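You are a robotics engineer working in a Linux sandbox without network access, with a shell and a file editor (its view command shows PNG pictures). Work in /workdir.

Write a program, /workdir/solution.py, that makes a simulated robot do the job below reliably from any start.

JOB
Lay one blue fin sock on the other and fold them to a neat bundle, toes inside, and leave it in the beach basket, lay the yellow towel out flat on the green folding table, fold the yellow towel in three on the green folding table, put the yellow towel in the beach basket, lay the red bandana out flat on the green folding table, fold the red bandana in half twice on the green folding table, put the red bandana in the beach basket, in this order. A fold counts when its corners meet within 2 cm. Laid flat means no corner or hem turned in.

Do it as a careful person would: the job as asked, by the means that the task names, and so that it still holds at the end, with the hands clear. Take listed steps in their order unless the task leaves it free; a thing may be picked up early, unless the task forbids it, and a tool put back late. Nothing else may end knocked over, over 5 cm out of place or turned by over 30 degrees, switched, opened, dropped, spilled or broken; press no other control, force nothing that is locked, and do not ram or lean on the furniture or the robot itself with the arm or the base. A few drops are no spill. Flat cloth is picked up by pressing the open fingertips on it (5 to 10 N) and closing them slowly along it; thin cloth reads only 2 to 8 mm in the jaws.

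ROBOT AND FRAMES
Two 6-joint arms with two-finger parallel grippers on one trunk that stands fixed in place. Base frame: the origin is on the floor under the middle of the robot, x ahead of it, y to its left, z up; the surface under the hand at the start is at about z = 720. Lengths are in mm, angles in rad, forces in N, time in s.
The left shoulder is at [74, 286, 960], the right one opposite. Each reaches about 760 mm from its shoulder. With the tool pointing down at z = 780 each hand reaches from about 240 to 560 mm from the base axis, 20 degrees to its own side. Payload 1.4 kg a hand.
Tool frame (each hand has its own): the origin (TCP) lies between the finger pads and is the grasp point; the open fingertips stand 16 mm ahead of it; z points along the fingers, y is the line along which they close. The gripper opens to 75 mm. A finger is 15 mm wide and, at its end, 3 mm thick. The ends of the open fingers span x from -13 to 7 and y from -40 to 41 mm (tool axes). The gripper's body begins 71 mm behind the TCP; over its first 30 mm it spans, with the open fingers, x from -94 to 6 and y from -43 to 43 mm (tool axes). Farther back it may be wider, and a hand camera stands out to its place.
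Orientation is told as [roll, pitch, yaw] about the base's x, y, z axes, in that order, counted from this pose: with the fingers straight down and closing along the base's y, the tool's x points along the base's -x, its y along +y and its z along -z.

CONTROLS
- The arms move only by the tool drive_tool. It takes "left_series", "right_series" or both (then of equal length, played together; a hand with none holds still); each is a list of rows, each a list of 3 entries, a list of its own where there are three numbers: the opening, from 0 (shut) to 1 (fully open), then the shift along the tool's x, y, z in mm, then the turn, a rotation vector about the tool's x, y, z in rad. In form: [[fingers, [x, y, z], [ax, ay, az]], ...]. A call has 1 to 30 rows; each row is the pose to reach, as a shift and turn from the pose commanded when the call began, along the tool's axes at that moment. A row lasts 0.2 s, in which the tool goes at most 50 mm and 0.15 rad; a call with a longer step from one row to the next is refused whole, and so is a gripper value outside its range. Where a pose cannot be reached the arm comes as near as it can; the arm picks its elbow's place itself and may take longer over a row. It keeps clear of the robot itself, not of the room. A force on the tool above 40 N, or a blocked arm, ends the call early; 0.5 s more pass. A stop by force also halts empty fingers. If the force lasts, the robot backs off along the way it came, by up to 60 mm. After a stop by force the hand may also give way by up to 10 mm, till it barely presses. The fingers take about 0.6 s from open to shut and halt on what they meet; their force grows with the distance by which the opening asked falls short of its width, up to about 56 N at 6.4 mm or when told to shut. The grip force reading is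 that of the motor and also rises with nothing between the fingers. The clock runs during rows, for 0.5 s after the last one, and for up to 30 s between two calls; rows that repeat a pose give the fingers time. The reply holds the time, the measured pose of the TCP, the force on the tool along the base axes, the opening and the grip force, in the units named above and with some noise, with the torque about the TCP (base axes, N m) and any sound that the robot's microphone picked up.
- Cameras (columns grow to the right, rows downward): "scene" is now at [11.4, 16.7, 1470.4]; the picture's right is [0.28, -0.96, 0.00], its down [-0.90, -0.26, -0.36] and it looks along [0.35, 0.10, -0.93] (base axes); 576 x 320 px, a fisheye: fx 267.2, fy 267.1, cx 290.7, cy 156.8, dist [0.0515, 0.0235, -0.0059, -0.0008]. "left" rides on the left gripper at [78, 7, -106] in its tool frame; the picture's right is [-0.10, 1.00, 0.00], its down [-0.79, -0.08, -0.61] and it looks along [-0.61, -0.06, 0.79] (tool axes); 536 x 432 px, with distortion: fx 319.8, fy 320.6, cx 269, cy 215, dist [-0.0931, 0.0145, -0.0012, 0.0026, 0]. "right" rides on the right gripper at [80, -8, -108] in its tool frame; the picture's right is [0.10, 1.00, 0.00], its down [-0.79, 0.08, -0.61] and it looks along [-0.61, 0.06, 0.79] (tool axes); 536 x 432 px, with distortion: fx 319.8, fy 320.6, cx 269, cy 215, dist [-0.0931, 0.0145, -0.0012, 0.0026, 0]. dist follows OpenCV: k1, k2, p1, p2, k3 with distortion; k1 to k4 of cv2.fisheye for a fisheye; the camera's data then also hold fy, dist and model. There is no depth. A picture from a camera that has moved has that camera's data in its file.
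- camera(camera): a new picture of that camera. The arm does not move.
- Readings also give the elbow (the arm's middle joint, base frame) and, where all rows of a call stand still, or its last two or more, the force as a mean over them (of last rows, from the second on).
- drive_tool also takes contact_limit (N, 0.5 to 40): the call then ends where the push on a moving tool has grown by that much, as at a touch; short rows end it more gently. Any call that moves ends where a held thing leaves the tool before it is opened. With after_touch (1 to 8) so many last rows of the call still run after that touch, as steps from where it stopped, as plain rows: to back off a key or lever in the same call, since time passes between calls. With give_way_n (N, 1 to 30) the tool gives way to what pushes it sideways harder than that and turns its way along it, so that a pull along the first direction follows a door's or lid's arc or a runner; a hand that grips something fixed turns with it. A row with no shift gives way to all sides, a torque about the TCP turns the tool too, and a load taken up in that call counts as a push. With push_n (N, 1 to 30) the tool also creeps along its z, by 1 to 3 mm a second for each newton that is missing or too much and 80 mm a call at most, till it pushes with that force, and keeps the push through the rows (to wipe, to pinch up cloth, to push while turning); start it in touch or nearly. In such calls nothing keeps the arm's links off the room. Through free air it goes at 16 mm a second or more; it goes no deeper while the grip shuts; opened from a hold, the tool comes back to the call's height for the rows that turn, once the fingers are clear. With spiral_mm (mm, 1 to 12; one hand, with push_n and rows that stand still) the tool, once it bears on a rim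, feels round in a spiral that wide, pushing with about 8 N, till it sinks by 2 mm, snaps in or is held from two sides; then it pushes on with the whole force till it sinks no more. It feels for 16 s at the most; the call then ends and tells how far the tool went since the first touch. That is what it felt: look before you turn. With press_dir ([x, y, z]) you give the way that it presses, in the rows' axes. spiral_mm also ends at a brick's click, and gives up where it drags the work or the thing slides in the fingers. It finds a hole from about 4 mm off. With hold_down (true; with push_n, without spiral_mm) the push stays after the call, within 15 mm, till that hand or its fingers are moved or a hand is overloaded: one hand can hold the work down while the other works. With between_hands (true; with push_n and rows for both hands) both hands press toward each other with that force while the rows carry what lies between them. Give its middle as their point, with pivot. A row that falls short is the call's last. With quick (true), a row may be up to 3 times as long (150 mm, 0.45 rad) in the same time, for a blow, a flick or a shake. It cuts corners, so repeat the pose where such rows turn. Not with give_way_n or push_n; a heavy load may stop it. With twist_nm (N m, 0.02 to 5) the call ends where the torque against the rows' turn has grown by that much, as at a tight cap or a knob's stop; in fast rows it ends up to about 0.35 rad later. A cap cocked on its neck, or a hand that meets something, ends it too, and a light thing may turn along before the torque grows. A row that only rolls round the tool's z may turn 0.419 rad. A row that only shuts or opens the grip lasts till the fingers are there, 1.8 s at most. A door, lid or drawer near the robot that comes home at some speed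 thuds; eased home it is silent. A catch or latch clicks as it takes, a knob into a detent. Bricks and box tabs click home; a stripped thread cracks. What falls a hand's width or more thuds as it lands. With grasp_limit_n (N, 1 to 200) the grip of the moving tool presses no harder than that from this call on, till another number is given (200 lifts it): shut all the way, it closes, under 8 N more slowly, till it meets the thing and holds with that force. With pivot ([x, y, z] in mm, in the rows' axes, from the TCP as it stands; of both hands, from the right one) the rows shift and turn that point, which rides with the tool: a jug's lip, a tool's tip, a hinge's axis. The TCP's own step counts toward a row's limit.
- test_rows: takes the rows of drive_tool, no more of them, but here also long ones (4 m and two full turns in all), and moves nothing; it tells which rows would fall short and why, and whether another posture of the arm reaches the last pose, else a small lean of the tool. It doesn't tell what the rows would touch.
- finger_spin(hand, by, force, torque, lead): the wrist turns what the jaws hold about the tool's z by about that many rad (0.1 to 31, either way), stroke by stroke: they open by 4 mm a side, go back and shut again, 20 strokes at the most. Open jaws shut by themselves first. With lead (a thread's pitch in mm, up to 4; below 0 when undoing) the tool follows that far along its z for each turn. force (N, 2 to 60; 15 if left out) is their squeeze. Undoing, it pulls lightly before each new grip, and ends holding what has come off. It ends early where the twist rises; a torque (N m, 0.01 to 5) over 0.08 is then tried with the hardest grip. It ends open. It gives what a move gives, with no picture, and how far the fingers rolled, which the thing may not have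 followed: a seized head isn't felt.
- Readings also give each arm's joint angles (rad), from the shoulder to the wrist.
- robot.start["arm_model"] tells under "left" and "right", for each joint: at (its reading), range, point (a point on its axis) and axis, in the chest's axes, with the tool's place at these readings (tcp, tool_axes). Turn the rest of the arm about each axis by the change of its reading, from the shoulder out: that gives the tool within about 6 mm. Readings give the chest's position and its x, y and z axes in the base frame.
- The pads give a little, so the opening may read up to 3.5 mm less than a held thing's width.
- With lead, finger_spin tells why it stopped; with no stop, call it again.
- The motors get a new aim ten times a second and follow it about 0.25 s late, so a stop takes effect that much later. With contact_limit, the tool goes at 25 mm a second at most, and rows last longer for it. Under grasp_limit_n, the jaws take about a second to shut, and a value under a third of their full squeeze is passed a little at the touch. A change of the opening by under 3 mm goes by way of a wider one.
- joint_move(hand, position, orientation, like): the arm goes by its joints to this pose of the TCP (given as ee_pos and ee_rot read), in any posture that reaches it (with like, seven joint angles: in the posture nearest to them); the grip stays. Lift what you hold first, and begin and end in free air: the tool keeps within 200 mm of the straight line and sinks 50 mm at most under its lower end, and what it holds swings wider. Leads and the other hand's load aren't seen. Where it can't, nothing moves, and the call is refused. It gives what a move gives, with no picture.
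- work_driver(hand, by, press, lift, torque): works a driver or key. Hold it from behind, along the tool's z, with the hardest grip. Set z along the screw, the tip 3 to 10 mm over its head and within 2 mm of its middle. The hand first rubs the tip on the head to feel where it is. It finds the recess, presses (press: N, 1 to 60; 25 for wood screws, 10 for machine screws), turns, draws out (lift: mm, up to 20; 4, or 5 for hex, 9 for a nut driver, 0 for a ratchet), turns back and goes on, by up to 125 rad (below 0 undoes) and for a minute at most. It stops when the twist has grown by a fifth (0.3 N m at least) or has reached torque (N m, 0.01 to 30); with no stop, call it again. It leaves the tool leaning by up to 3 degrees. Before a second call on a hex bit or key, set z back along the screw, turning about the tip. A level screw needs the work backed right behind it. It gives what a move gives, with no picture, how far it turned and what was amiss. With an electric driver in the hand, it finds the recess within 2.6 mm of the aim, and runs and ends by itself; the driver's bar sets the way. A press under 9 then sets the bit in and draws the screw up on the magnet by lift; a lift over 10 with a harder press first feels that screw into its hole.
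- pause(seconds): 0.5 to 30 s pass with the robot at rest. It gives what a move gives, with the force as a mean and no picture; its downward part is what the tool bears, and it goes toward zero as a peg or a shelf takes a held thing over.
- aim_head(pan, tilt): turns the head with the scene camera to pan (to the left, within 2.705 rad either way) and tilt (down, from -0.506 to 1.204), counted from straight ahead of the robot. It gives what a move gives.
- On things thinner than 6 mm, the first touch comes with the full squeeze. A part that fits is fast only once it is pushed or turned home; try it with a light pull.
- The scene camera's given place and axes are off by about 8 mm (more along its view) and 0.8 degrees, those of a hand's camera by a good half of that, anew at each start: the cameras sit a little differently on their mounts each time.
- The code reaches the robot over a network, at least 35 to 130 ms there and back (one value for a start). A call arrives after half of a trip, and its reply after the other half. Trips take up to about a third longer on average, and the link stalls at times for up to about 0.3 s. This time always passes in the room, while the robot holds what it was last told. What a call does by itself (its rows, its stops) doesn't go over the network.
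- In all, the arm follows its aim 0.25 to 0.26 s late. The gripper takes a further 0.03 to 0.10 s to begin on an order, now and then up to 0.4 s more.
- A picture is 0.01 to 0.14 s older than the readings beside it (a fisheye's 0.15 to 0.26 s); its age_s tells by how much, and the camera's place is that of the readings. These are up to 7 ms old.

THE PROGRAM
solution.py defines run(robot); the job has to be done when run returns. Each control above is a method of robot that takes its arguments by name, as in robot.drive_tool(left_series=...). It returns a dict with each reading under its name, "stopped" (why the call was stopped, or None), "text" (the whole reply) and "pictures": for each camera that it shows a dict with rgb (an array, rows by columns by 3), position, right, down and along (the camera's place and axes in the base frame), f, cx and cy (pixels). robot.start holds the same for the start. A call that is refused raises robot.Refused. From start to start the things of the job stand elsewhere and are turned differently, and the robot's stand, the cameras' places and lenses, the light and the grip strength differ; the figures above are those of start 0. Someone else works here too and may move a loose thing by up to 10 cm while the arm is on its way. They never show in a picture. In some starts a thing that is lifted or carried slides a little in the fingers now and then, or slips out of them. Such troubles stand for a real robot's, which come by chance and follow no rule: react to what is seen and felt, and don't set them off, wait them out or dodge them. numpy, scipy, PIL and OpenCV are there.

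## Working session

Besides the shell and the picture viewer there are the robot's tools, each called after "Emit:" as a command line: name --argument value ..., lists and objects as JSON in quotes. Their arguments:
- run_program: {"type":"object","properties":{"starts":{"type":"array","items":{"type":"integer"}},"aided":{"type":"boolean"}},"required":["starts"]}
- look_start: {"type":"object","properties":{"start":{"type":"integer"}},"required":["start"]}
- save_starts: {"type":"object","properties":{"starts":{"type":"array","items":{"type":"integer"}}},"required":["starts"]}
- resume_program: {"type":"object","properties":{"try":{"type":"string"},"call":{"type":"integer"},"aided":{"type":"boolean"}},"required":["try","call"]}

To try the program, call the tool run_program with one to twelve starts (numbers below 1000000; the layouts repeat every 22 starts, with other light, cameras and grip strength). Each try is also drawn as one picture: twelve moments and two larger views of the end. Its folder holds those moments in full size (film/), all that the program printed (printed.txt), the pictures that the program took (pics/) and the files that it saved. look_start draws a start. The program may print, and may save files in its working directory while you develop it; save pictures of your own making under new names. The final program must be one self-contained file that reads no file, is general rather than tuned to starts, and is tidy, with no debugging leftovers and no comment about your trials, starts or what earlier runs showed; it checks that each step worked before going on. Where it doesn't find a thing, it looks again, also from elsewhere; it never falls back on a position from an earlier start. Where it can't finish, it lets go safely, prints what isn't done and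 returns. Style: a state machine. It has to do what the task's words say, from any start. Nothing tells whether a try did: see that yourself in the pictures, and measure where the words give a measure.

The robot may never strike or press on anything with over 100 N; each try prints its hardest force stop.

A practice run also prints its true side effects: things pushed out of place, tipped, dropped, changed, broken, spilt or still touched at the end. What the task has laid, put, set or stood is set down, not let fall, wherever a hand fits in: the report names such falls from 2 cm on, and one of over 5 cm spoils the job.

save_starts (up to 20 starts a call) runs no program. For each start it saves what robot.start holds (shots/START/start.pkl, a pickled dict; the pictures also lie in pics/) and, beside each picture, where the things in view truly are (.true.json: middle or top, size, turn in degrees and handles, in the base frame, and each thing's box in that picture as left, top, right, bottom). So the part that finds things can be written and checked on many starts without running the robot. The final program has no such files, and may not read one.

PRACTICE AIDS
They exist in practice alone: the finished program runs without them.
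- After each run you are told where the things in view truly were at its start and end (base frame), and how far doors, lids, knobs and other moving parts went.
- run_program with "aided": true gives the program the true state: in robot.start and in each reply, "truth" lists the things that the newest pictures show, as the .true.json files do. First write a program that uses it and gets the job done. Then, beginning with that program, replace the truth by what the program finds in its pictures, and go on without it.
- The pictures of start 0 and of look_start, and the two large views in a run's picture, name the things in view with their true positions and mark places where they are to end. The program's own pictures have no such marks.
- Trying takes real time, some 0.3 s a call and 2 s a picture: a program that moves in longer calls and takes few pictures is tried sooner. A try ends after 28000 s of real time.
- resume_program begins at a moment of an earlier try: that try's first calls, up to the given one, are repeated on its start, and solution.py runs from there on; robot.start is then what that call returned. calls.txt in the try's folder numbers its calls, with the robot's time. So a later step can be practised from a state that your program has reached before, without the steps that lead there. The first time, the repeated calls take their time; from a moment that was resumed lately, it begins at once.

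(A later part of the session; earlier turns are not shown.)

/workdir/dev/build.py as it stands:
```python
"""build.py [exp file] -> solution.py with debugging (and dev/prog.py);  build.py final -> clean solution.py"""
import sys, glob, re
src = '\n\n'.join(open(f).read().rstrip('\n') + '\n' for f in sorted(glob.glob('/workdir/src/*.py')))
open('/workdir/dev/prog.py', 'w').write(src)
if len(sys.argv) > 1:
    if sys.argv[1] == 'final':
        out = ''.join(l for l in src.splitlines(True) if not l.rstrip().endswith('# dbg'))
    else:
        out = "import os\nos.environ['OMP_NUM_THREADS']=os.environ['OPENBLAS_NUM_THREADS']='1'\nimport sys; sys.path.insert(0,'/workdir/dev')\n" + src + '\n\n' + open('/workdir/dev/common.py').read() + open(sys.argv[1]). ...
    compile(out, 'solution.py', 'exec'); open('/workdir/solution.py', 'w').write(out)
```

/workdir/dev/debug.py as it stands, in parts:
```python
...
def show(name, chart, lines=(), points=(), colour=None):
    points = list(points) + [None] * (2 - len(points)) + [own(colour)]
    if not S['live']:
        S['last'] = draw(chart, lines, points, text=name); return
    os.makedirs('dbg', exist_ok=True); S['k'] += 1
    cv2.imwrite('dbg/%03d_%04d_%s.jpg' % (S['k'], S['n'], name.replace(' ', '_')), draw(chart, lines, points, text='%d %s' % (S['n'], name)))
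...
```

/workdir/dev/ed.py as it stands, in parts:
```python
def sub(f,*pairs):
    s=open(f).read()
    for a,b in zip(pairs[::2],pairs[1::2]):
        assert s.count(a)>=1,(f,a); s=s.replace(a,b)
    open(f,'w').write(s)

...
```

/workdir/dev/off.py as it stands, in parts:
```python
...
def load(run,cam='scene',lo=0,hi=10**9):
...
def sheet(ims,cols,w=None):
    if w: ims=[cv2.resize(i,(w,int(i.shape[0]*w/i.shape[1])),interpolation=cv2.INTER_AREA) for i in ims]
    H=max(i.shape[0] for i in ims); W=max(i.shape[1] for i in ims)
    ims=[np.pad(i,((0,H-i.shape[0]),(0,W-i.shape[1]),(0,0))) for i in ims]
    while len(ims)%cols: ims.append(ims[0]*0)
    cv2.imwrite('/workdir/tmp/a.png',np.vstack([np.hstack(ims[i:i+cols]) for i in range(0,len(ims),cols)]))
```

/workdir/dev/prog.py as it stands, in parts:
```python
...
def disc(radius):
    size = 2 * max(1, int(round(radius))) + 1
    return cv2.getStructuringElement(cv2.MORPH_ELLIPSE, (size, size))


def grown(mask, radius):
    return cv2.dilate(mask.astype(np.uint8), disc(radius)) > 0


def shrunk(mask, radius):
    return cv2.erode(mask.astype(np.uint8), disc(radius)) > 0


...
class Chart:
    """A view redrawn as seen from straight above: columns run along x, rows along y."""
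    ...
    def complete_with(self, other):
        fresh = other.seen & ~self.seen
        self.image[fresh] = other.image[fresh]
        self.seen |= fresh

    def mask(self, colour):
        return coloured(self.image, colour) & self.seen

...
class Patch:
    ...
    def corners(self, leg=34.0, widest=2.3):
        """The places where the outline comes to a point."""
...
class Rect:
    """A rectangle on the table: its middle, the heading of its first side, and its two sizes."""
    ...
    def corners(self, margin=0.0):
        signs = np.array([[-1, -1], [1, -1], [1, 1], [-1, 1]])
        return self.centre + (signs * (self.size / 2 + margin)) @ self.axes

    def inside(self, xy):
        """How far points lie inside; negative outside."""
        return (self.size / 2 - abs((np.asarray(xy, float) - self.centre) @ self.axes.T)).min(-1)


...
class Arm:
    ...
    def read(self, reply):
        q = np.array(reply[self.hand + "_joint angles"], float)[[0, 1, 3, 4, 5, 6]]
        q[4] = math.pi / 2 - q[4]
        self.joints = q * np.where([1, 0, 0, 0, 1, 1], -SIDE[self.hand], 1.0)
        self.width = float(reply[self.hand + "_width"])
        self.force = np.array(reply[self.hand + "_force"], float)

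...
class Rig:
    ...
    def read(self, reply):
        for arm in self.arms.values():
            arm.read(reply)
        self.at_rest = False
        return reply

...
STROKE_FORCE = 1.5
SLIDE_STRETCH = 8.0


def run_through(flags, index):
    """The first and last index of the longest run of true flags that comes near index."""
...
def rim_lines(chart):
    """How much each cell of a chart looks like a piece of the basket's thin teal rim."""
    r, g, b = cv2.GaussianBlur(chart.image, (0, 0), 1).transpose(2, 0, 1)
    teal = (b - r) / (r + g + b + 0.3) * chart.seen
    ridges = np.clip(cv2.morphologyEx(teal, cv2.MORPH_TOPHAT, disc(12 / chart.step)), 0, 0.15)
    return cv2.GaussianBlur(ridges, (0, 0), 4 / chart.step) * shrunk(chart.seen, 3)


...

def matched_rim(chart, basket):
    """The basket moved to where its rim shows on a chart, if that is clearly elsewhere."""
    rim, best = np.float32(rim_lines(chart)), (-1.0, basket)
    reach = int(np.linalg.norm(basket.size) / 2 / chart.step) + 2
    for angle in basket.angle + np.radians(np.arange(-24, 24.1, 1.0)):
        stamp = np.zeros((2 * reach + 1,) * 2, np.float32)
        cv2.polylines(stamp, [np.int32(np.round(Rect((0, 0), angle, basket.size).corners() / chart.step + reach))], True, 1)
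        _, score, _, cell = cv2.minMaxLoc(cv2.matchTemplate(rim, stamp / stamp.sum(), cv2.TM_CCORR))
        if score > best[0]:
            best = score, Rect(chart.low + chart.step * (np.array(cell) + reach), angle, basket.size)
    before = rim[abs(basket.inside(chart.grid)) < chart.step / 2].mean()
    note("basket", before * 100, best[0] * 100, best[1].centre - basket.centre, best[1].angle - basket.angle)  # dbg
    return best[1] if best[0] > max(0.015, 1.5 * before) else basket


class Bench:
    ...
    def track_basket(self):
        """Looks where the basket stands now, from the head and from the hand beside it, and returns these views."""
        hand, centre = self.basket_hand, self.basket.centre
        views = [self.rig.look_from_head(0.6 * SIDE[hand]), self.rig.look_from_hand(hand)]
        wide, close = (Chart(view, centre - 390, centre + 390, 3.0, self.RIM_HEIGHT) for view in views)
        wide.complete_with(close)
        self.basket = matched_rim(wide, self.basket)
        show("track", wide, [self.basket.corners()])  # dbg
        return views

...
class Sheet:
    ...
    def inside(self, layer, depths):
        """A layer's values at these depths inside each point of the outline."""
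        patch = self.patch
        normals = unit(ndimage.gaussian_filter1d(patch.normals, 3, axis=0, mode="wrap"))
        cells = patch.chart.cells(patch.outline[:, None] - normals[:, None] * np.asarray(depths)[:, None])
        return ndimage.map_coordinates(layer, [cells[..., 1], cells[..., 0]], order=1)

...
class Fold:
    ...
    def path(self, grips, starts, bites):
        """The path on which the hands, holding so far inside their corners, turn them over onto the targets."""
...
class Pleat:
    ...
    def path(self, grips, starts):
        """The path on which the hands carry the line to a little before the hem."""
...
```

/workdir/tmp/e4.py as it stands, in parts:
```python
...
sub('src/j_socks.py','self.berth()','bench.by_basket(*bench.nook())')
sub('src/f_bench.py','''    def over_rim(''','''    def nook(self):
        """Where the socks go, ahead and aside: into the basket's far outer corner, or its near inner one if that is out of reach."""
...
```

```bash
cd /workdir; cat > tmp/bk.py <<'E'
import sys,re; sys.path.insert(0,'/workdir/dev')
from off import *
D=[]
for run in sorted(glob.glob('/workdir/runs/08[2-7]_start*')):
    calls=[int(m.group(1)) for l in open(run+'/log.txt') if 'table' not in l for m in [re.match(r'\[(\d+) \d+s\] basket \d',l)] if m]
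    for c in calls:
        L=list(load(run,('scene','left','right'),c-3,c))[-2:]
        if len(L)<2: continue
        m=pickle.load(open(run+'/meta/%04d.pkl'%L[0][0],'rb'))
        t=[t for t in m['truth'] if 'basket' in t['name']]
        b=L[0][2]; cen=b.basket.centre
        wide,close=(Chart(l[1],cen-390,cen+390,3.0,40.) for l in L)
        D.append((run[-12:],c,wide,close,b.basket,t))
        print(run[14:],c,cen.round(),round(b.basket.angle,2),b.basket.size.round(),[{k:v for k,v in x.items() if k in('middle','turn','top','centre','turn_deg')} for x in t])
pickle.dump(D,open('/workdir/tmp/bk.pkl','wb'))
E
python3 dev/build.py >/dev/null; python3 tmp/bk.py
```

```text
082_start0 265 [556. 401.] -0.01 [401. 288.] [{'centre': [550.0, 400.0, 740.0]}]
082_start0 273 [556. 401.] -0.01 [401. 288.] [{'top': [550.0, 402.0, 724.0]}, {'centre': [550.0, 402.0, 740.0]}]
082_start0 1149 [556. 401.] -0.01 [401. 288.] [{'centre': [550.0, 402.0, 740.0]}]
082_start0 1157 [556. 401.] -0.01 [401. 288.] [{'top': [550.0, 402.0, 724.0]}]
082_start10 232 [ 427. -434.] 0.09 [401. 291.] [{'centre': [430.0, -433.0, 740.0]}]
082_start10 240 [ 427. -434.] 0.09 [401. 291.] [{'top': [430.0, -433.0, 724.0]}, {'centre': [430.0, -433.0, 740.0]}]
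082_start10 911 [ 427. -434.] 0.09 [401. 291.] [{'centre': [429.0, -433.0, 740.0]}]
082_start10 919 [ 427. -434.] 0.09 [401. 291.] [{'top': [429.0, -433.0, 724.0]}, {'centre': [429.0, -433.0, 740.0]}]
082_start14 162 [ 401. -476.] 0.02 [372. 291.] [{'top': [390.0, -473.0, 724.0]}, {'centre': [390.0, -473.0, 740.0]}]
082_start14 170 [ 401. -476.] 0.02 [372. 291.] [{'top': [390.0, -473.0, 724.0]}, {'centre': [390.0, -473.0, 740.0]}]
082_start14 341 [ 401. -476.] 0.02 [372. 291.] [{'centre': [390.0, -473.0, 740.0]}]
082_start14 349 [ 401. -476.] 0.02 [372. 291.] [{'top': [390.0, -473.0, 724.0]}, {'centre': [390.0, -473.0, 740.0]}]
082_start2 86 [ 490. -575.] -0.02 [401. 291.] [{'centre': [493.0, -573.0, 740.0]}]
082_start2 93 [ 490. -575.] -0.02 [401. 291.] [{'top': [493.0, -573.0, 724.0]}, {'centre': [493.0, -573.0, 740.0]}]
082_start2 398 [ 490. -575.] -0.02 [401. 291.] [{'centre': [493.0, -573.0, 740.0]}]
082_start2 406 [ 490. -575.] -0.02 [401. 291.] [{'top': [493.0, -576.0, 724.0]}, {'centre': [493.0, -576.0, 740.0]}]
082_start2 576 [ 490. -575.] -0.02 [401. 291.] [{'centre': [493.0, -576.0, 740.0]}]
082_start2 584 [ 490. -575.] -0.02 [401. 291.] [{'top': [493.0, -576.0, 724.0]}]
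082_start23 89 [ 402. -349.] 0.01 [397. 288.] [{'top': [400.0, -350.0, 724.0]}, {'centre': [400.0, -350.0, 740.0]}]
082_start23 96 [ 402. -349.] 0.01 [397. 288.] [{'top': [400.0, -350.0, 724.0]}, {'centre': [400.0, -350.0, 740.0]}]
082_start23 456 [ 402. -349.] 0.01 [397. 288.] [{'top': [400.0, -350.0, 724.0]}, {'centre': [400.0, -350.0, 740.0]}]
082_start23 464 [ 402. -349.] 0.01 [397. 288.] [{'top': [400.0, -350.0, 724.0]}, {'centre': [400.0, -350.0, 740.0]}]
082_start23 1109 [ 402. -349.] 0.01 [397. 288.] [{'centre': [377.0, -339.0, 740.0]}]
082_start23 1117 [ 402. -349.] 0.01 [397. 288.] [{'top': [377.0, -339.0, 724.0]}, {'centre': [377.0, -339.0, 740.0]}]
082_start3 464 [ 430. -762.] 0.0 [345. 295.] [{'centre': [400.0, -750.0, 740.0]}]
082_start3 472 [ 430. -762.] 0.0 [345. 295.] [{'top': [400.0, -750.0, 724.0]}, {'centre': [400.0, -750.0, 740.0]}]
082_start35 139 [ 442. -783.] -0.02 [402. 291.] [{'top': [444.0, -781.0, 724.0]}, {'centre': [444.0, -781.0, 740.0]}]
082_start35 146 [ 442. -783.] -0.02 [402. 291.] [{'top': [444.0, -781.0, 724.0]}, {'centre': [444.0, -781.0, 740.0]}]
082_start35 412 [ 442. -783.] -0.02 [402. 291.] [{'centre': [444.0, -781.0, 740.0]}]
082_start35 420 [ 442. -783.] -0.02 [402. 291.] [{'top': [444.0, -781.0, 724.0]}]
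082_start35 676 [ 442. -783.] -0.02 [402. 291.] [{'centre': [444.0, -781.0, 740.0]}]
082_start35 684 [ 442. -783.] -0.02 [402. 291.] [{'top': [444.0, -781.0, 724.0]}, {'centre': [444.0, -781.0, 740.0]}]
082_start4 188 [ 558. -429.] -0.08 [400. 290.] [{'centre': [562.0, -427.0, 740.0]}]
082_start4 196 [ 558. -429.] -0.08 [400. 290.] [{'top': [562.0, -427.0, 724.0]}, {'centre': [562.0, -427.0, 740.0]}]
082_start4 433 [ 558. -429.] -0.08 [400. 290.] [{'centre': [562.0, -427.0, 740.0]}]
082_start4 441 [ 558. -429.] -0.08 [400. 290.] [{'top': [562.0, -427.0, 724.0]}]
082_start8 239 [ 448. -502.] -0.01 [399. 288.] [{'centre': [450.0, -500.0, 740.0]}]
082_start8 247 [ 448. -502.] -0.01 [399. 288.] [{'top': [450.0, -500.0, 724.0]}, {'centre': [450.0, -500.0, 740.0]}]
082_start8 651 [ 448. -502.] -0.01 [399. 288.] [{'centre': [450.0, -500.0, 740.0]}]
082_start8 659 [ 448. -502.] -0.01 [399. 288.] [{'top': [450.0, -500.0, 724.0]}, {'centre': [450.0, -500.0, 740.0]}]
087_start0 280 [556. 401.] -0.01 [401. 288.] [{'centre': [550.0, 400.0, 740.0]}]
087_start0 288 [556. 401.] -0.01 [401. 288.] [{'top': [550.0, 400.0, 724.0]}]
087_start0 290 [556. 401.] -0.01 [401. 288.] [{'top': [550.0, 400.0, 724.0]}]
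087_start14 271 [ 401. -476.] 0.02 [372. 291.] [{'centre': [390.0, -473.0, 740.0]}]
087_start14 279 [ 401. -476.] 0.02 [372. 291.] [{'top': [390.0, -473.0, 724.0]}, {'centre': [390.0, -473.0, 740.0]}]
087_start14 281 [ 401. -476.] 0.02 [372. 291.] [{'top': [390.0, -473.0, 724.0]}, {'centre': [390.0, -473.0, 740.0]}]
087_start20 436 [ 399. -551.] -0.01 [400. 290.] [{'centre': [400.0, -550.0, 740.0]}]
087_start23 361 [ 402. -349.] 0.01 [397. 288.] [{'centre': [400.0, -350.0, 740.0]}]
087_start23 369 [ 402. -349.] 0.01 [397. 288.] [{'top': [400.0, -350.0, 724.0]}, {'centre': [400.0, -350.0, 740.0]}]
087_start3 340 [ 430. -762.] 0.0 [345. 295.] [{'centre': [400.0, -750.0, 740.0]}]
087_start3 348 [ 430. -762.] 0.0 [345. 295.] [{'top': [400.0, -750.0, 724.0]}, {'centre': [400.0, -750.0, 740.0]}]
087_start39 86 [ 410. -553.] -0.01 [373. 288.] [{'centre': [400.0, -550.0, 740.0]}]
087_start39 93 [ 410. -553.] -0.01 [373. 288.] [{'top': [400.0, -550.0, 724.0]}, {'centre': [400.0, -550.0, 740.0]}]
087_start39 237 [ 410. -553.] -0.01 [373. 288.] [{'centre': [400.0, -550.0, 740.0]}]
087_start39 245 [ 410. -553.] -0.01 [373. 288.] [{'top': [400.0, -550.0, 724.0]}, {'centre': [400.0, -550.0, 740.0]}]
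087_start4 269 [ 558. -429.] -0.08 [400. 290.] [{'centre': [562.0, -427.0, 740.0]}]
087_start4 279 [ 558. -429.] -0.08 [400. 290.] [{'top': [562.0, -427.0, 724.0]}]
087_start4 281 [ 558. -429.] -0.08 [400. 290.] [{'top': [562.0, -427.0, 724.0]}]
087_start5 271 [ 376. -706.] 0.0 [346. 292.] [{'centre': [350.0, -700.0, 740.0]}]
087_start5 279 [ 376. -706.] 0.0 [346. 292.] [{'top': [350.0, -702.0, 724.0]}, {'centre': [350.0, -702.0, 740.0]}]
087_start5 281 [ 376. -706.] 0.0 [346. 292.] [{'top': [350.0, -702.0, 724.0]}, {'centre': [350.0, -702.0, 740.0]}]
087_start7 291 [ 474. -521.] 0.03 [401. 292.] [{'centre': [476.0, -513.0, 740.0]}]
087_start7 299 [ 474. -521.] 0.03 [401. 292.] [{'top': [476.0, -513.0, 724.0]}, {'centre': [476.0, -513.0, 740.0]}]
087_start7 301 [ 474. -521.] 0.03 [401. 292.] [{'top': [476.0, -513.0, 724.0]}, {'centre': [476.0, -513.0, 740.0]}]
```

```bash
cd /workdir; cat > tmp/bk2.py <<'E'
import sys,re; sys.path.insert(0,'/workdir/dev')
from off import *
D=pickle.load(open('/workdir/tmp/bk.pkl','rb')); ims=[]
for run,c,wide,close,basket,t in D:
    if (run[-7:].split('t')[-1],c) in [('23',361),('23',369),('3',348),('23',1109),('14',162),('3',472)]:
        wide.complete_with(close)
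        r, g, b = cv2.GaussianBlur(wide.image, (0, 0), 1).transpose(2, 0, 1)
        teal = (b - r) / (r + g + b + 0.3) * wide.seen
        f=lambda c:np.uint8(np.clip(c.image[...,::-1]*130*c.seen[...,None],0,255))
        g3=lambda a:np.uint8(np.clip(a,0,1)*255)[...,None].repeat(3,2)
        ims.append(np.vstack([f(wide),f(close),g3(teal*4),g3(rim_lines(wide)*10)]))
sheet(ims,6)
E
python3 tmp/bk2.py
```

```text
(no output)
```

View /workdir/tmp/a.png

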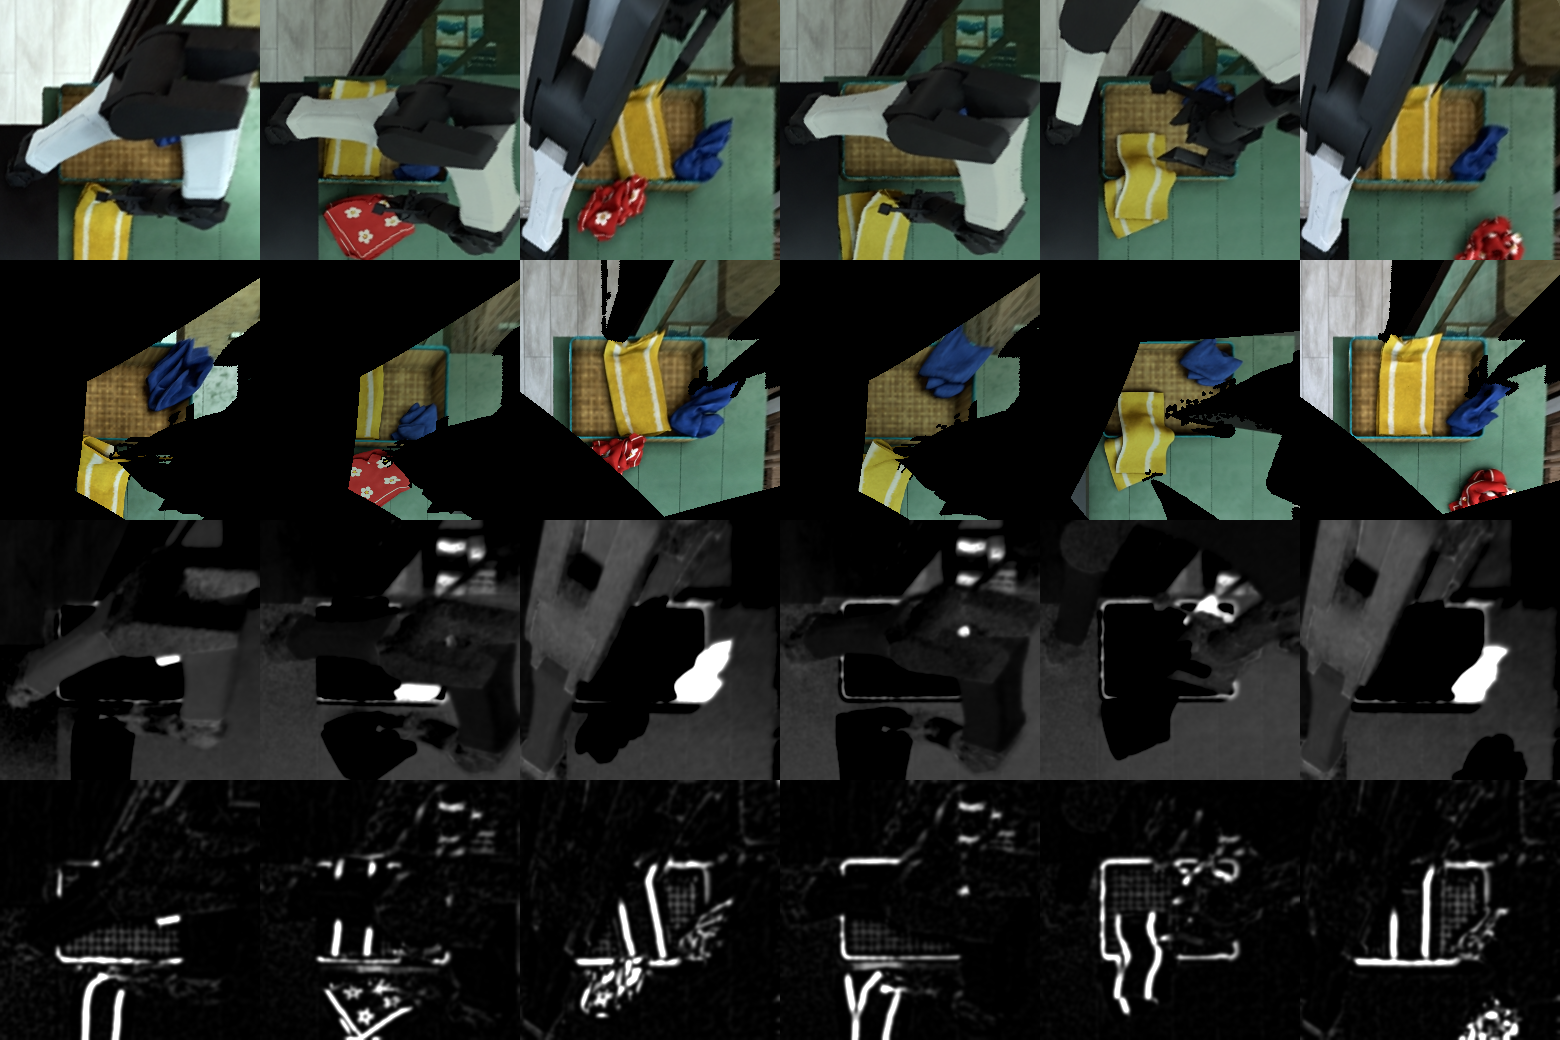

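```bash
cd /workdir; cp -r src tmp/src_bak9; cat > tmp/e1.py <<'E'
import sys; sys.path.insert(0,'/workdir/dev')
from ed import *
print(open('/workdir/dev/ed.py').read())
E
python3 tmp/e1.py; cat > tmp/bk3.py <<'E'
import sys,re; sys.path.insert(0,'/workdir/dev')
from off import *
D=pickle.load(open('/workdir/tmp/bk.pkl','rb'))
def rim_lines(chart):
    r, g, b = cv2.GaussianBlur(chart.image, (0, 0), 1).transpose(2, 0, 1)
    teal = np.maximum((b - r) / (r + g + b + 0.3), FL) * chart.seen
    ridges = np.clip(cv2.morphologyEx(teal, cv2.MORPH_TOPHAT, disc(12 / chart.step)), 0, 0.15)
    return cv2.GaussianBlur(ridges*~grown(chart.mask('blue'),2), (0, 0), 4 / chart.step) * shrunk(chart.seen, 3)
def matched(charts,basket):
    chart=charts[0]
    rim, best = np.float32(np.maximum(*map(rim_lines,charts))), (-1.0, basket)
    reach = int(np.linalg.norm(basket.size) / 2 / chart.step) + 2
    for angle in basket.angle + np.radians(np.arange(-24, 24.1, 1.0)):
        stamp = np.zeros((2 * reach + 1,) * 2, np.float32)
        cv2.polylines(stamp, [np.int32(np.round(Rect((0, 0), angle, basket.size).corners() / chart.step + reach))], True, 1)
        _, score, _, cell = cv2.minMaxLoc(cv2.matchTemplate(rim, stamp / stamp.sum(), cv2.TM_CCORR))
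        if score > best[0]:
            best = score, Rect(chart.low + chart.step * (np.array(cell) + reach), angle, basket.size)
    f=lambda B:rim[abs(B.inside(chart.grid)) < chart.step / 2].mean()*100
    return f(basket),best[0]*100,best[1].centre-basket.centre,best[1].angle-basket.angle,[round(float(f(Rect(basket.centre+s,basket.angle,basket.size))),1) for s in ((50,0),(0,40),(-60,30))]
for run,c,wide,close,basket,t in D:
    s=f'{run} {c} '
    for FL in (0.0,):
        a,b,d,an,o=matched([wide,close],basket); s+=f'| {a:.1f} {b:.1f} r{b/a:.2f} {d.round()} {an:.2f} {o}'
    print(s)
E
python3 tmp/bk3.py
```

```text
def sub(f,*pairs):
    s=open(f).read()
    for a,b in zip(pairs[::2],pairs[1::2]):
        assert s.count(a)>=1,(f,a); s=s.replace(a,b)
    open(f,'w').write(s)

def cut(f,a,b,new):
    s=open(f).read(); i=s.index(a); j=s.index(b,i) if b else len(s); open(f,'w').write(s[:i]+new+s[j:])

s/082_start0 265 | 4.0 4.8 r1.21 [-6.  3.] 0.00 [2.9, 0.9, 0.3]
s/082_start0 273 | 4.5 5.7 r1.26 [-3.  6.] 0.00 [1.9, 2.4, 0.3]
s/082_start0 1149 | 3.0 3.8 r1.24 [0. 3.] 0.02 [1.7, 1.5, 0.3]
s/082_start0 1157 | 5.0 6.0 r1.20 [-3.  6.] 0.00 [2.3, 2.4, 0.3]
/082_start10 232 | 2.6 2.6 r1.01 [0. 3.] 0.02 [1.3, 0.4, 0.3]
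/082_start10 240 | 5.1 5.3 r1.05 [ 0. -3.] 0.02 [2.9, 1.4, 0.3]
/082_start10 911 | 3.0 3.1 r1.05 [-3.  0.] 0.00 [0.9, 1.0, 0.4]
/082_start10 919 | 4.5 4.8 r1.07 [-3. -3.] 0.02 [2.5, 1.2, 0.4]
/082_start14 162 | 1.0 1.9 r1.80 [-27.   3.] 0.00 [0.9, 0.2, 0.2]
/082_start14 170 | 3.3 6.3 r1.92 [-27.   6.] -0.02 [2.3, 0.6, 0.4]
/082_start14 341 | 1.4 2.4 r1.70 [-27.   3.] 0.00 [1.2, 0.5, 0.6]
/082_start14 349 | 3.5 5.5 r1.59 [-27.   3.] -0.02 [2.9, 0.6, 0.3]
s/082_start2 86 | 2.6 2.8 r1.08 [ 3. -3.] -0.02 [1.6, 0.6, 0.2]
s/082_start2 93 | 4.4 6.4 r1.47 [ 3. -6.] 0.00 [2.4, 1.2, 0.2]
s/082_start2 398 | 2.9 4.2 r1.44 [ 9. -3.] -0.03 [2.0, 0.6, 0.5]
s/082_start2 406 | 3.5 6.4 r1.84 [ 6. -9.] 0.00 [1.5, 1.5, 0.2]
s/082_start2 576 | 2.6 4.1 r1.59 [ 6. -6.] 0.00 [1.2, 1.0, 0.6]
s/082_start2 584 | 3.3 6.6 r2.03 [  6. -12.] 0.00 [1.2, 1.6, 0.2]
/082_start23 89 | 2.4 3.2 r1.33 [-6. -6.] -0.02 [1.2, 1.1, 0.2]
/082_start23 96 | 4.3 5.9 r1.35 [-3. -6.] -0.02 [2.3, 1.5, 0.1]
/082_start23 456 | 1.7 2.0 r1.21 [-9.  0.] -0.03 [1.0, 0.7, 0.2]
/082_start23 464 | 3.6 4.6 r1.28 [-3. -6.] 0.00 [1.4, 1.8, 0.2]
/082_start23 1109 | 0.7 4.4 r6.42 [-30.   9.] 0.00 [0.5, 0.6, 0.8]
/082_start23 1117 | 1.6 3.3 r2.09 [-36.   6.] 0.02 [1.2, 0.2, 0.2]
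s/082_start3 464 | 1.5 2.8 r1.92 [15. -3.] -0.07 [1.1, 0.2, 0.2]
s/082_start3 472 | 2.1 5.0 r2.32 [-69.  -9.] 0.00 [1.1, 0.4, 0.1]
/082_start35 139 | 2.5 2.7 r1.09 [0. 0.] -0.03 [1.8, 1.0, 0.1]
/082_start35 146 | 4.0 7.0 r1.76 [-3. -9.] -0.03 [1.5, 2.2, 0.2]
/082_start35 412 | 1.9 2.9 r1.57 [ 9. -9.] -0.07 [0.9, 0.8, 0.2]
/082_start35 420 | 3.1 5.6 r1.78 [-3. -9.] -0.03 [1.2, 1.9, 0.2]
/082_start35 676 | 2.6 3.7 r1.41 [ 6. -9.] -0.05 [0.9, 1.5, 0.2]
/082_start35 684 | 4.4 7.1 r1.62 [-3. -9.] -0.03 [1.6, 2.2, 0.2]
s/082_start4 188 | 4.3 4.7 r1.10 [6. 0.] 0.00 [2.6, 0.4, 0.3]
s/082_start4 196 | 4.0 5.1 r1.26 [ 6. -3.] 0.02 [1.1, 0.8, 0.2]
s/082_start4 433 | 3.7 4.5 r1.20 [6. 0.] 0.02 [2.4, 0.6, 0.6]
s/082_start4 441 | 5.3 5.9 r1.11 [ 3. -3.] 0.02 [1.7, 1.2, 0.2]
s/082_start8 239 | 3.0 3.3 r1.09 [-3.  3.] 0.03 [2.0, 1.2, 0.4]
s/082_start8 247 | 6.1 5.9 r0.97 [0. 0.] 0.02 [3.5, 2.1, 0.4]
s/082_start8 651 | 3.2 3.5 r1.10 [0. 3.] 0.02 [1.7, 1.6, 0.7]
s/082_start8 659 | 5.2 5.1 r0.99 [0. 0.] 0.02 [2.8, 1.9, 0.4]
s/087_start0 280 | 3.9 4.9 r1.24 [-3.  3.] 0.02 [2.9, 1.0, 0.3]
s/087_start0 288 | 6.0 7.1 r1.18 [-3.  3.] 0.00 [3.4, 2.2, 0.3]
s/087_start0 290 | 6.0 7.1 r1.18 [-3.  3.] 0.00 [3.4, 2.1, 0.3]
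/087_start14 271 | 3.0 3.4 r1.14 [-3.  3.] -0.02 [2.0, 1.2, 0.5]
/087_start14 279 | 3.8 5.9 r1.55 [-27.   3.] -0.02 [2.9, 0.7, 0.4]
/087_start14 281 | 3.8 6.0 r1.56 [-27.   3.] -0.02 [3.0, 0.7, 0.4]
/087_start20 436 | 3.2 3.2 r1.00 [0. 0.] 0.00 [1.6, 1.4, 0.5]
/087_start23 361 | 3.2 3.7 r1.14 [-6. -3.] -0.02 [2.1, 0.8, 0.4]
/087_start23 369 | 3.7 4.5 r1.23 [-3. -3.] 0.00 [2.1, 1.1, 0.3]
s/087_start3 340 | 1.8 2.7 r1.47 [12. -6.] -0.03 [1.3, 0.1, 0.3]
s/087_start3 348 | 2.6 5.4 r2.10 [-69.  -9.] 0.00 [1.4, 0.2, 0.1]
/087_start39 86 | 3.4 3.6 r1.05 [ 0. -3.] -0.02 [2.3, 0.9, 0.2]
/087_start39 93 | 4.7 6.2 r1.34 [  0. -12.] 0.02 [2.6, 1.7, 0.3]
/087_start39 237 | 3.4 3.8 r1.12 [3. 0.] 0.00 [1.9, 1.2, 0.4]
/087_start39 245 | 3.1 5.5 r1.81 [-27. -12.] 0.02 [1.8, 1.2, 0.5]
s/087_start4 269 | 4.3 4.9 r1.13 [6. 0.] 0.00 [2.9, 0.5, 0.6]
s/087_start4 279 | 5.8 6.4 r1.10 [ 3. -3.] 0.02 [2.1, 1.2, 0.2]
s/087_start4 281 | 5.8 6.3 r1.09 [ 3. -3.] 0.02 [2.1, 1.2, 0.2]
s/087_start5 271 | 2.0 2.7 r1.37 [ 6. -6.] 0.00 [1.3, 0.6, 0.7]
s/087_start5 279 | 1.6 5.5 r3.50 [-57.  -9.] 0.00 [1.3, 0.5, 1.8]
s/087_start5 281 | 1.5 5.4 r3.51 [-57.  -9.] 0.00 [1.2, 0.5, 1.8]
s/087_start7 291 | 2.9 3.0 r1.06 [0. 3.] 0.00 [1.7, 1.1, 0.6]
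s/087_start7 299 | 4.7 5.3 r1.11 [0. 3.] 0.00 [2.8, 1.4, 0.3]
s/087_start7 301 | 4.8 5.3 r1.11 [0. 3.] 0.00 [2.8, 1.4, 0.3]
```

```bash
cd /workdir; cat > tmp/e1.py <<'E'
import sys; sys.path.insert(0,'/workdir/dev')
from ed import *
f='src/f_bench.py'
sub(f,'''def rim_lines(chart):
    """How much each cell of a chart looks like a piece of the basket's thin teal rim."""''','''def rim_lines(chart, least=-1.0):
    """How much each cell of a chart looks like a piece of the basket's thin rim, which is at least so teal."""''',
'teal = (b - r) / (r + g + b + 0.3) * chart.seen','teal = np.maximum((b - r) / (r + g + b + 0.3), least) * chart.seen',
'''def matched_rim(chart, basket):
    """The basket moved to where its rim shows on a chart, if that is clearly elsewhere."""
    rim, best = np.float32(rim_lines(chart)), (-1.0, basket)
''','''def matched_rim(charts, basket):
    """The basket moved to where its rim shows on these charts, if that is clearly elsewhere."""
    rim = np.float32(np.max([rim_lines(chart, 0.0) * ~grown(chart.mask("blue"), 2) for chart in charts], axis=0))
    chart, best = charts[0], (-1.0, basket)
    rim *= chart.grid[..., 0] > ARMS_SHADE
''',
'before = rim[abs(basket.inside(chart.grid)) < chart.step / 2].mean()','before = cv2.dilate(rim, disc(9 / chart.step))[abs(basket.inside(chart.grid)) < chart.step / 2].mean()',
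'max(0.015, 1.5 * before)','max(0.015, 1.25 * before)',
'''        wide, close = (Chart(view, centre - 390, centre + 390, 3.0, self.RIM_HEIGHT) for view in views)
        wide.complete_with(close)
        self.basket = matched_rim(wide, self.basket)
        show("track", wide, [self.basket.corners()])  # dbg
''','''        self.basket = matched_rim([Chart(view, centre - 375, centre + 375, 3.0, self.RIM_HEIGHT) for view in views], self.basket)
''',
'SLIDE_STRETCH = 8.0\n','SLIDE_STRETCH = 8.0\n# Up to this x the arms may hide the basket from the head.\nARMS_SHADE = 270.0\n')
E
python3 tmp/e1.py; python3 dev/build.py >/dev/null; cat > tmp/bk4.py <<'E'
import sys,re; sys.path.insert(0,'/workdir/dev')
from off import *
import prog
prog.note=lambda *a,**k:None
D=pickle.load(open('/workdir/tmp/bk.pkl','rb'))
for run,c,wide,close,basket,t in D:
    print(run,c,[tuple(int(v) for v in matched_rim([wide,close],Rect(basket.centre+s,basket.angle,basket.size)).centre-basket.centre) for s in ((0,0),(60,0),(-60,0),(0,40),(40,-50))])
E
python3 tmp/bk4.py
```

```text
s/082_start0 265 [(0, 0), (60, 0), (-6, 3), (-6, 3), (-6, 3)]
s/082_start0 273 [(0, 0), (-3, 6), (-3, 6), (-3, 6), (-3, 6)]
s/082_start0 1149 [(0, 0), (0, 3), (0, 3), (0, 3), (0, 3)]
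s/082_start0 1157 [(0, 0), (-3, 6), (-3, 6), (-3, 6), (-3, 6)]
/082_start10 232 [(0, 0), (60, 0), (-60, 0), (27, 3), (27, 3)]
/082_start10 240 [(0, 0), (60, 0), (-60, 0), (-3, -2), (-3, -2)]
/082_start10 911 [(0, 0), (60, 0), (-60, 0), (-3, 0), (-3, 0)]
/082_start10 919 [(0, 0), (60, 0), (-60, 0), (-3, -2), (-3, -2)]
/082_start14 162 [(0, 0), (60, 0), (-60, 0), (0, 40), (40, -49)]
/082_start14 170 [(0, 0), (60, 0), (-60, 0), (0, 6), (0, 6)]
/082_start14 341 [(0, 0), (60, 0), (-60, 0), (-6, 3), (-6, 3)]
/082_start14 349 [(0, 0), (60, 0), (-60, 0), (0, 3), (0, 3)]
s/082_start2 86 [(0, 0), (60, 0), (-60, 0), (3, -3), (3, -3)]
s/082_start2 93 [(0, 0), (3, -6), (3, -6), (3, -6), (3, -6)]
s/082_start2 398 [(0, 0), (60, 0), (9, -3), (9, -3), (9, -3)]
s/082_start2 406 [(0, 0), (6, -9), (6, -9), (6, -9), (6, -9)]
s/082_start2 576 [(0, 0), (6, -6), (6, -6), (6, -6), (6, -6)]
s/082_start2 584 [(0, 0), (6, -12), (6, -12), (6, -12), (6, -12)]
/082_start23 89 [(0, 0), (60, 0), (0, -6), (0, -6), (0, -6)]
/082_start23 96 [(0, 0), (60, 0), (-60, 0), (-9, -6), (-9, -6)]
/082_start23 456 [(0, 0), (60, 0), (-60, 0), (0, 40), (40, -50)]
/082_start23 464 [(0, 0), (60, 0), (-15, -6), (-15, -6), (-15, -6)]
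/082_start23 1109 [(-30, 9), (-30, 9), (-30, 9), (-30, 9), (-30, 9)]
/082_start23 1117 [(0, 0), (60, 0), (-36, 3), (-36, 3), (-36, 3)]
s/082_start3 464 [(0, 0), (60, 0), (-60, 0), (15, -3), (15, -3)]
s/082_start3 472 [(0, 0), (60, 0), (-60, 0), (-6, -9), (-6, -9)]
/082_start35 139 [(0, 0), (60, 0), (-60, 0), (0, 0), (0, 0)]
/082_start35 146 [(0, 0), (-3, -9), (-3, -9), (-3, -9), (-3, -9)]
/082_start35 412 [(0, 0), (9, -9), (9, -9), (9, -9), (9, -9)]
/082_start35 420 [(0, 0), (-6, -9), (-6, -9), (-6, -9), (-6, -9)]
/082_start35 676 [(0, 0), (6, -9), (6, -9), (6, -9), (6, -9)]
/082_start35 684 [(0, 0), (-3, -9), (-3, -9), (-3, -9), (-3, -9)]
s/082_start4 188 [(0, 0), (6, 0), (6, 0), (6, 0), (6, 0)]
s/082_start4 196 [(0, 0), (6, -3), (6, -3), (6, -3), (6, -3)]
s/082_start4 433 [(0, 0), (6, 0), (6, 0), (6, 0), (6, 0)]
s/082_start4 441 [(0, 0), (3, -3), (3, -3), (3, -3), (3, -3)]
s/082_start8 239 [(0, 0), (60, 0), (-60, 0), (-3, 3), (-3, 3)]
s/082_start8 247 [(0, 0), (60, 0), (-60, 0), (3, 0), (3, 0)]
s/082_start8 651 [(0, 0), (60, 0), (0, 3), (0, 3), (0, 3)]
s/082_start8 659 [(0, 0), (60, 0), (-60, 0), (0, 0), (0, 0)]
s/087_start0 280 [(0, 0), (60, 0), (-60, 0), (-3, 3), (-3, 3)]
s/087_start0 288 [(0, 0), (-3, 3), (-3, 3), (-3, 3), (-3, 3)]
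s/087_start0 290 [(0, 0), (-3, 3), (-3, 3), (-3, 3), (-3, 3)]
/087_start14 271 [(0, 0), (60, 0), (-60, 0), (0, 3), (0, 3)]
/087_start14 279 [(0, 0), (60, 0), (-60, 0), (0, 6), (0, 6)]
/087_start14 281 [(0, 0), (60, 0), (-60, 0), (0, 3), (0, 3)]
/087_start20 436 [(0, 0), (0, 0), (0, 0), (0, 0), (0, 0)]
/087_start23 361 [(0, 0), (60, 0), (-60, 0), (-9, -3), (-9, -3)]
/087_start23 369 [(0, 0), (60, 0), (-60, 0), (-3, -6), (-3, -6)]
s/087_start3 340 [(0, 0), (60, 0), (-60, 0), (12, -6), (12, -6)]
s/087_start3 348 [(0, 0), (60, 0), (-60, 0), (-6, -9), (-6, -9)]
/087_start39 86 [(0, 0), (60, 0), (-60, 0), (0, -3), (0, -3)]
/087_start39 93 [(0, 0), (60, 0), (3, -12), (3, -12), (3, -12)]
/087_start39 237 [(0, 0), (60, 0), (3, 0), (3, 0), (3, 0)]
/087_start39 245 [(0, 0), (60, 0), (0, -9), (0, -9), (0, -9)]
s/087_start4 269 [(0, 0), (60, 0), (6, 0), (6, 0), (6, 0)]
s/087_start4 279 [(0, 0), (3, -3), (3, -3), (3, -3), (3, -3)]
s/087_start4 281 [(0, 0), (3, -3), (3, -3), (3, -3), (3, -3)]
s/087_start5 271 [(0, 0), (60, 0), (6, -6), (6, -6), (6, -6)]
s/087_start5 279 [(0, 0), (60, 0), (-3, -9), (-3, -9), (-3, -9)]
s/087_start5 281 [(0, 0), (60, 0), (-3, -9), (-3, -9), (-3, -9)]
s/087_start7 291 [(0, 0), (60, 0), (-60, 0), (0, 3), (0, 3)]
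s/087_start7 299 [(0, 0), (60, 0), (-60, 0), (0, 3), (0, 3)]
s/087_start7 301 [(0, 0), (60, 0), (-60, 0), (0, 3), (0, 3)]
```

```bash
cd /workdir; sed -i 's/max(0.015, 1.25 \* before)/max(0.015, 1.12 * before)/' src/f_bench.py; python3 dev/build.py >/dev/null; python3 tmp/bk4.py | grep -vc '\[(0, 0)'; for r in runs/0[6-8]*_start*; do grep -qE "LAYERS" $r/full.txt 2>/dev/null && { echo "== $r"; grep -E "LAYERS|\] IN [01]" $r/full.txt | grep -A1 LAYERS | grep -v '^--' | sed -E 's/([0-9]\.[0-9]{2})[0-9]+/\1/g' | W=170 dev/lg; }; done
```

```text
2
== runs/081_start7
[43 350s] LAYERS 7.90 7.40 [1.0 0.73 0.30 0.15 0.04] [[-61 -44 -17] [68 -33 15]]
[58 370s] IN 1.00 0.95 [158 287 176 277] T [[-149 -134 27] [-162 141 14] [17 128 13] [0 -139 64]] top 69
== runs/082_start0
[260 405s] LAYERS 9.60 9.20 [0.75 0.65 0.43 0.25 0.13] [[67 22 30] [-65 49 -16]]
[273 421s] IN 1.00 0.94 [175 267 200 275] T [[33 -113 8] [0 122 71] [-161 138 18] [-134 -138 34]] top 71
== runs/082_start10
[227 352s] LAYERS 6.90 7.10 [0.83 0.71 0.63 0.55 0.40] [[-61 -48 -23] [79 -9 33]]
[240 368s] IN 1.00 0.88 [160 262 167 281] T [[-148 -133 22] [-126 139 38] [33 127 29] [1 -60 21]] top 58
== runs/082_start14
[157 238s] LAYERS 9.90 9.70 [0.98 0.82 0.68 0.55 0.45] [[-61 -54 -5] [90 -12 27]]
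[170 255s] IN 1.00 0.94 [164 280 162 284] T [[-154 -142 51] [-139 132 8] [18 123 11] [12 -138 57]] top 70
== runs/082_start2
[393 619s] LAYERS 10.90 10.20 [0.99 0.78 0.64 0.32 0.03] [[74 -40 4] [-60 -51 -23]]
[406 637s] IN 1.00 0.95 [167 277 168 278] T [[34 123 14] [10 -152 46] [-149 -138 13] [-137 138 39]] top 66
== runs/082_start23
[434 740s] LAYERS 12.50 12.20 [0.98 0.82 0.65 0.28 0.13] [[-70 -39 -28] [55 -36 9]]
[451 761s] LAYERS 8.00 8.00 [0.99 0.81 0.71 0.49 0.24] [[-73 -34 -19] [58 -38 12]]
[464 777s] IN 1.00 0.87 [158 267 163 266] T [[-160 138 18] [-152 -138 31] [-11 -157 48] [15 114 15]] top 69
== runs/082_start3
[459 787s] LAYERS 8.30 7.90 [0.99 0.84 0.63 0.54 0.39] [[-74 -46 -19] [57 -37 -7]]
[472 808s] IN 1.00 0.95 [167 277 158 297] T [[-57 -113 9] [20 149 40] [166 116 17] [92 -139 57]] top 62
== runs/082_start35
[407 657s] LAYERS 11.20 11.10 [0.86 0.75 0.66 0.60 0.42] [[71 -45 18] [-62 -45 -33]]
[420 678s] IN 1.00 0.86 [170 280 144 291] T [[25 -58 26] [43 117 11] [-113 142 69] [-136 -130 16]] top 82
== runs/082_start4
[183 305s] LAYERS 11.60 11.10 [0.87 0.75 0.54 0.29 0.10] [[-49 -47 -13] [68 -34 16]]
[196 323s] IN 0.99 0.86 [148 278 161 287] T [[-150 139 27] [-148 -137 29] [-2 -141 60] [-2 128 37]] top 67
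== runs/082_start8
[234 367s] LAYERS 11.50 10.30 [0.95 0.83 0.69 0.56 0.25] [[77 -35 24] [-58 -51 -26]]
[247 385s] IN 1.00 0.93 [169 249 175 278] T [[33 116 9] [5 -122 58] [-154 -143 49] [-143 133 14]] top 69
== runs/087_start23
[329 517s] LAYERS 13.20 13.00 [0.77 0.67 0.44 0.19 0.0] [[79 -25 30] [-87 -38 -18]]
[356 548s] LAYERS 6.40 6.40 [0.18 0.0 0.0 0.0 0.0] [[76 -27 25] [-93 -48 -45]]
[369 564s] IN 0.48 0.92 [216 265 220 274] T [[-46 6 7] [-43 267 23] [-191 329 15] [-180 155 3]] top 73
== runs/087_start3
[335 571s] LAYERS 12.70 8.90 [1.0 0.81 0.61 0.53 0.36] [[-70 -51 -27] [77 -38 17]]
[348 591s] IN 0.64 1.38 [258 275 252 272] T [[-198 140 26] [-184 -132 23] [-26 -142 49] [-22 136 14]] top 56
== runs/087_start39
[205 306s] LAYERS 12.30 12.20 [0.98 0.77 0.67 0.27 0.07] [[-61 -53 -22] [71 -44 8]]
[232 336s] LAYERS 8.80 8.70 [0.99 0.99 0.83 0.66 0.16] [[-65 -49 -11] [71 -38 13]]
[245 354s] IN 1.00 0.93 [161 269 176 268] T [[-146 -136 33] [-155 132 33] [17 133 18] [10 -140 60]] top 65
== runs/087_start5
[266 437s] LAYERS 6.90 6.80 [1.0 0.79 0.61 0.20 0.03] [[53 -34 4] [-43 -47 -26]]
[279 457s] IN 1.00 0.89 [153 267 168 272] T [[12 -143 46] [-13 123 54] [-170 135 7] [-122 -135 31]] top 67
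```

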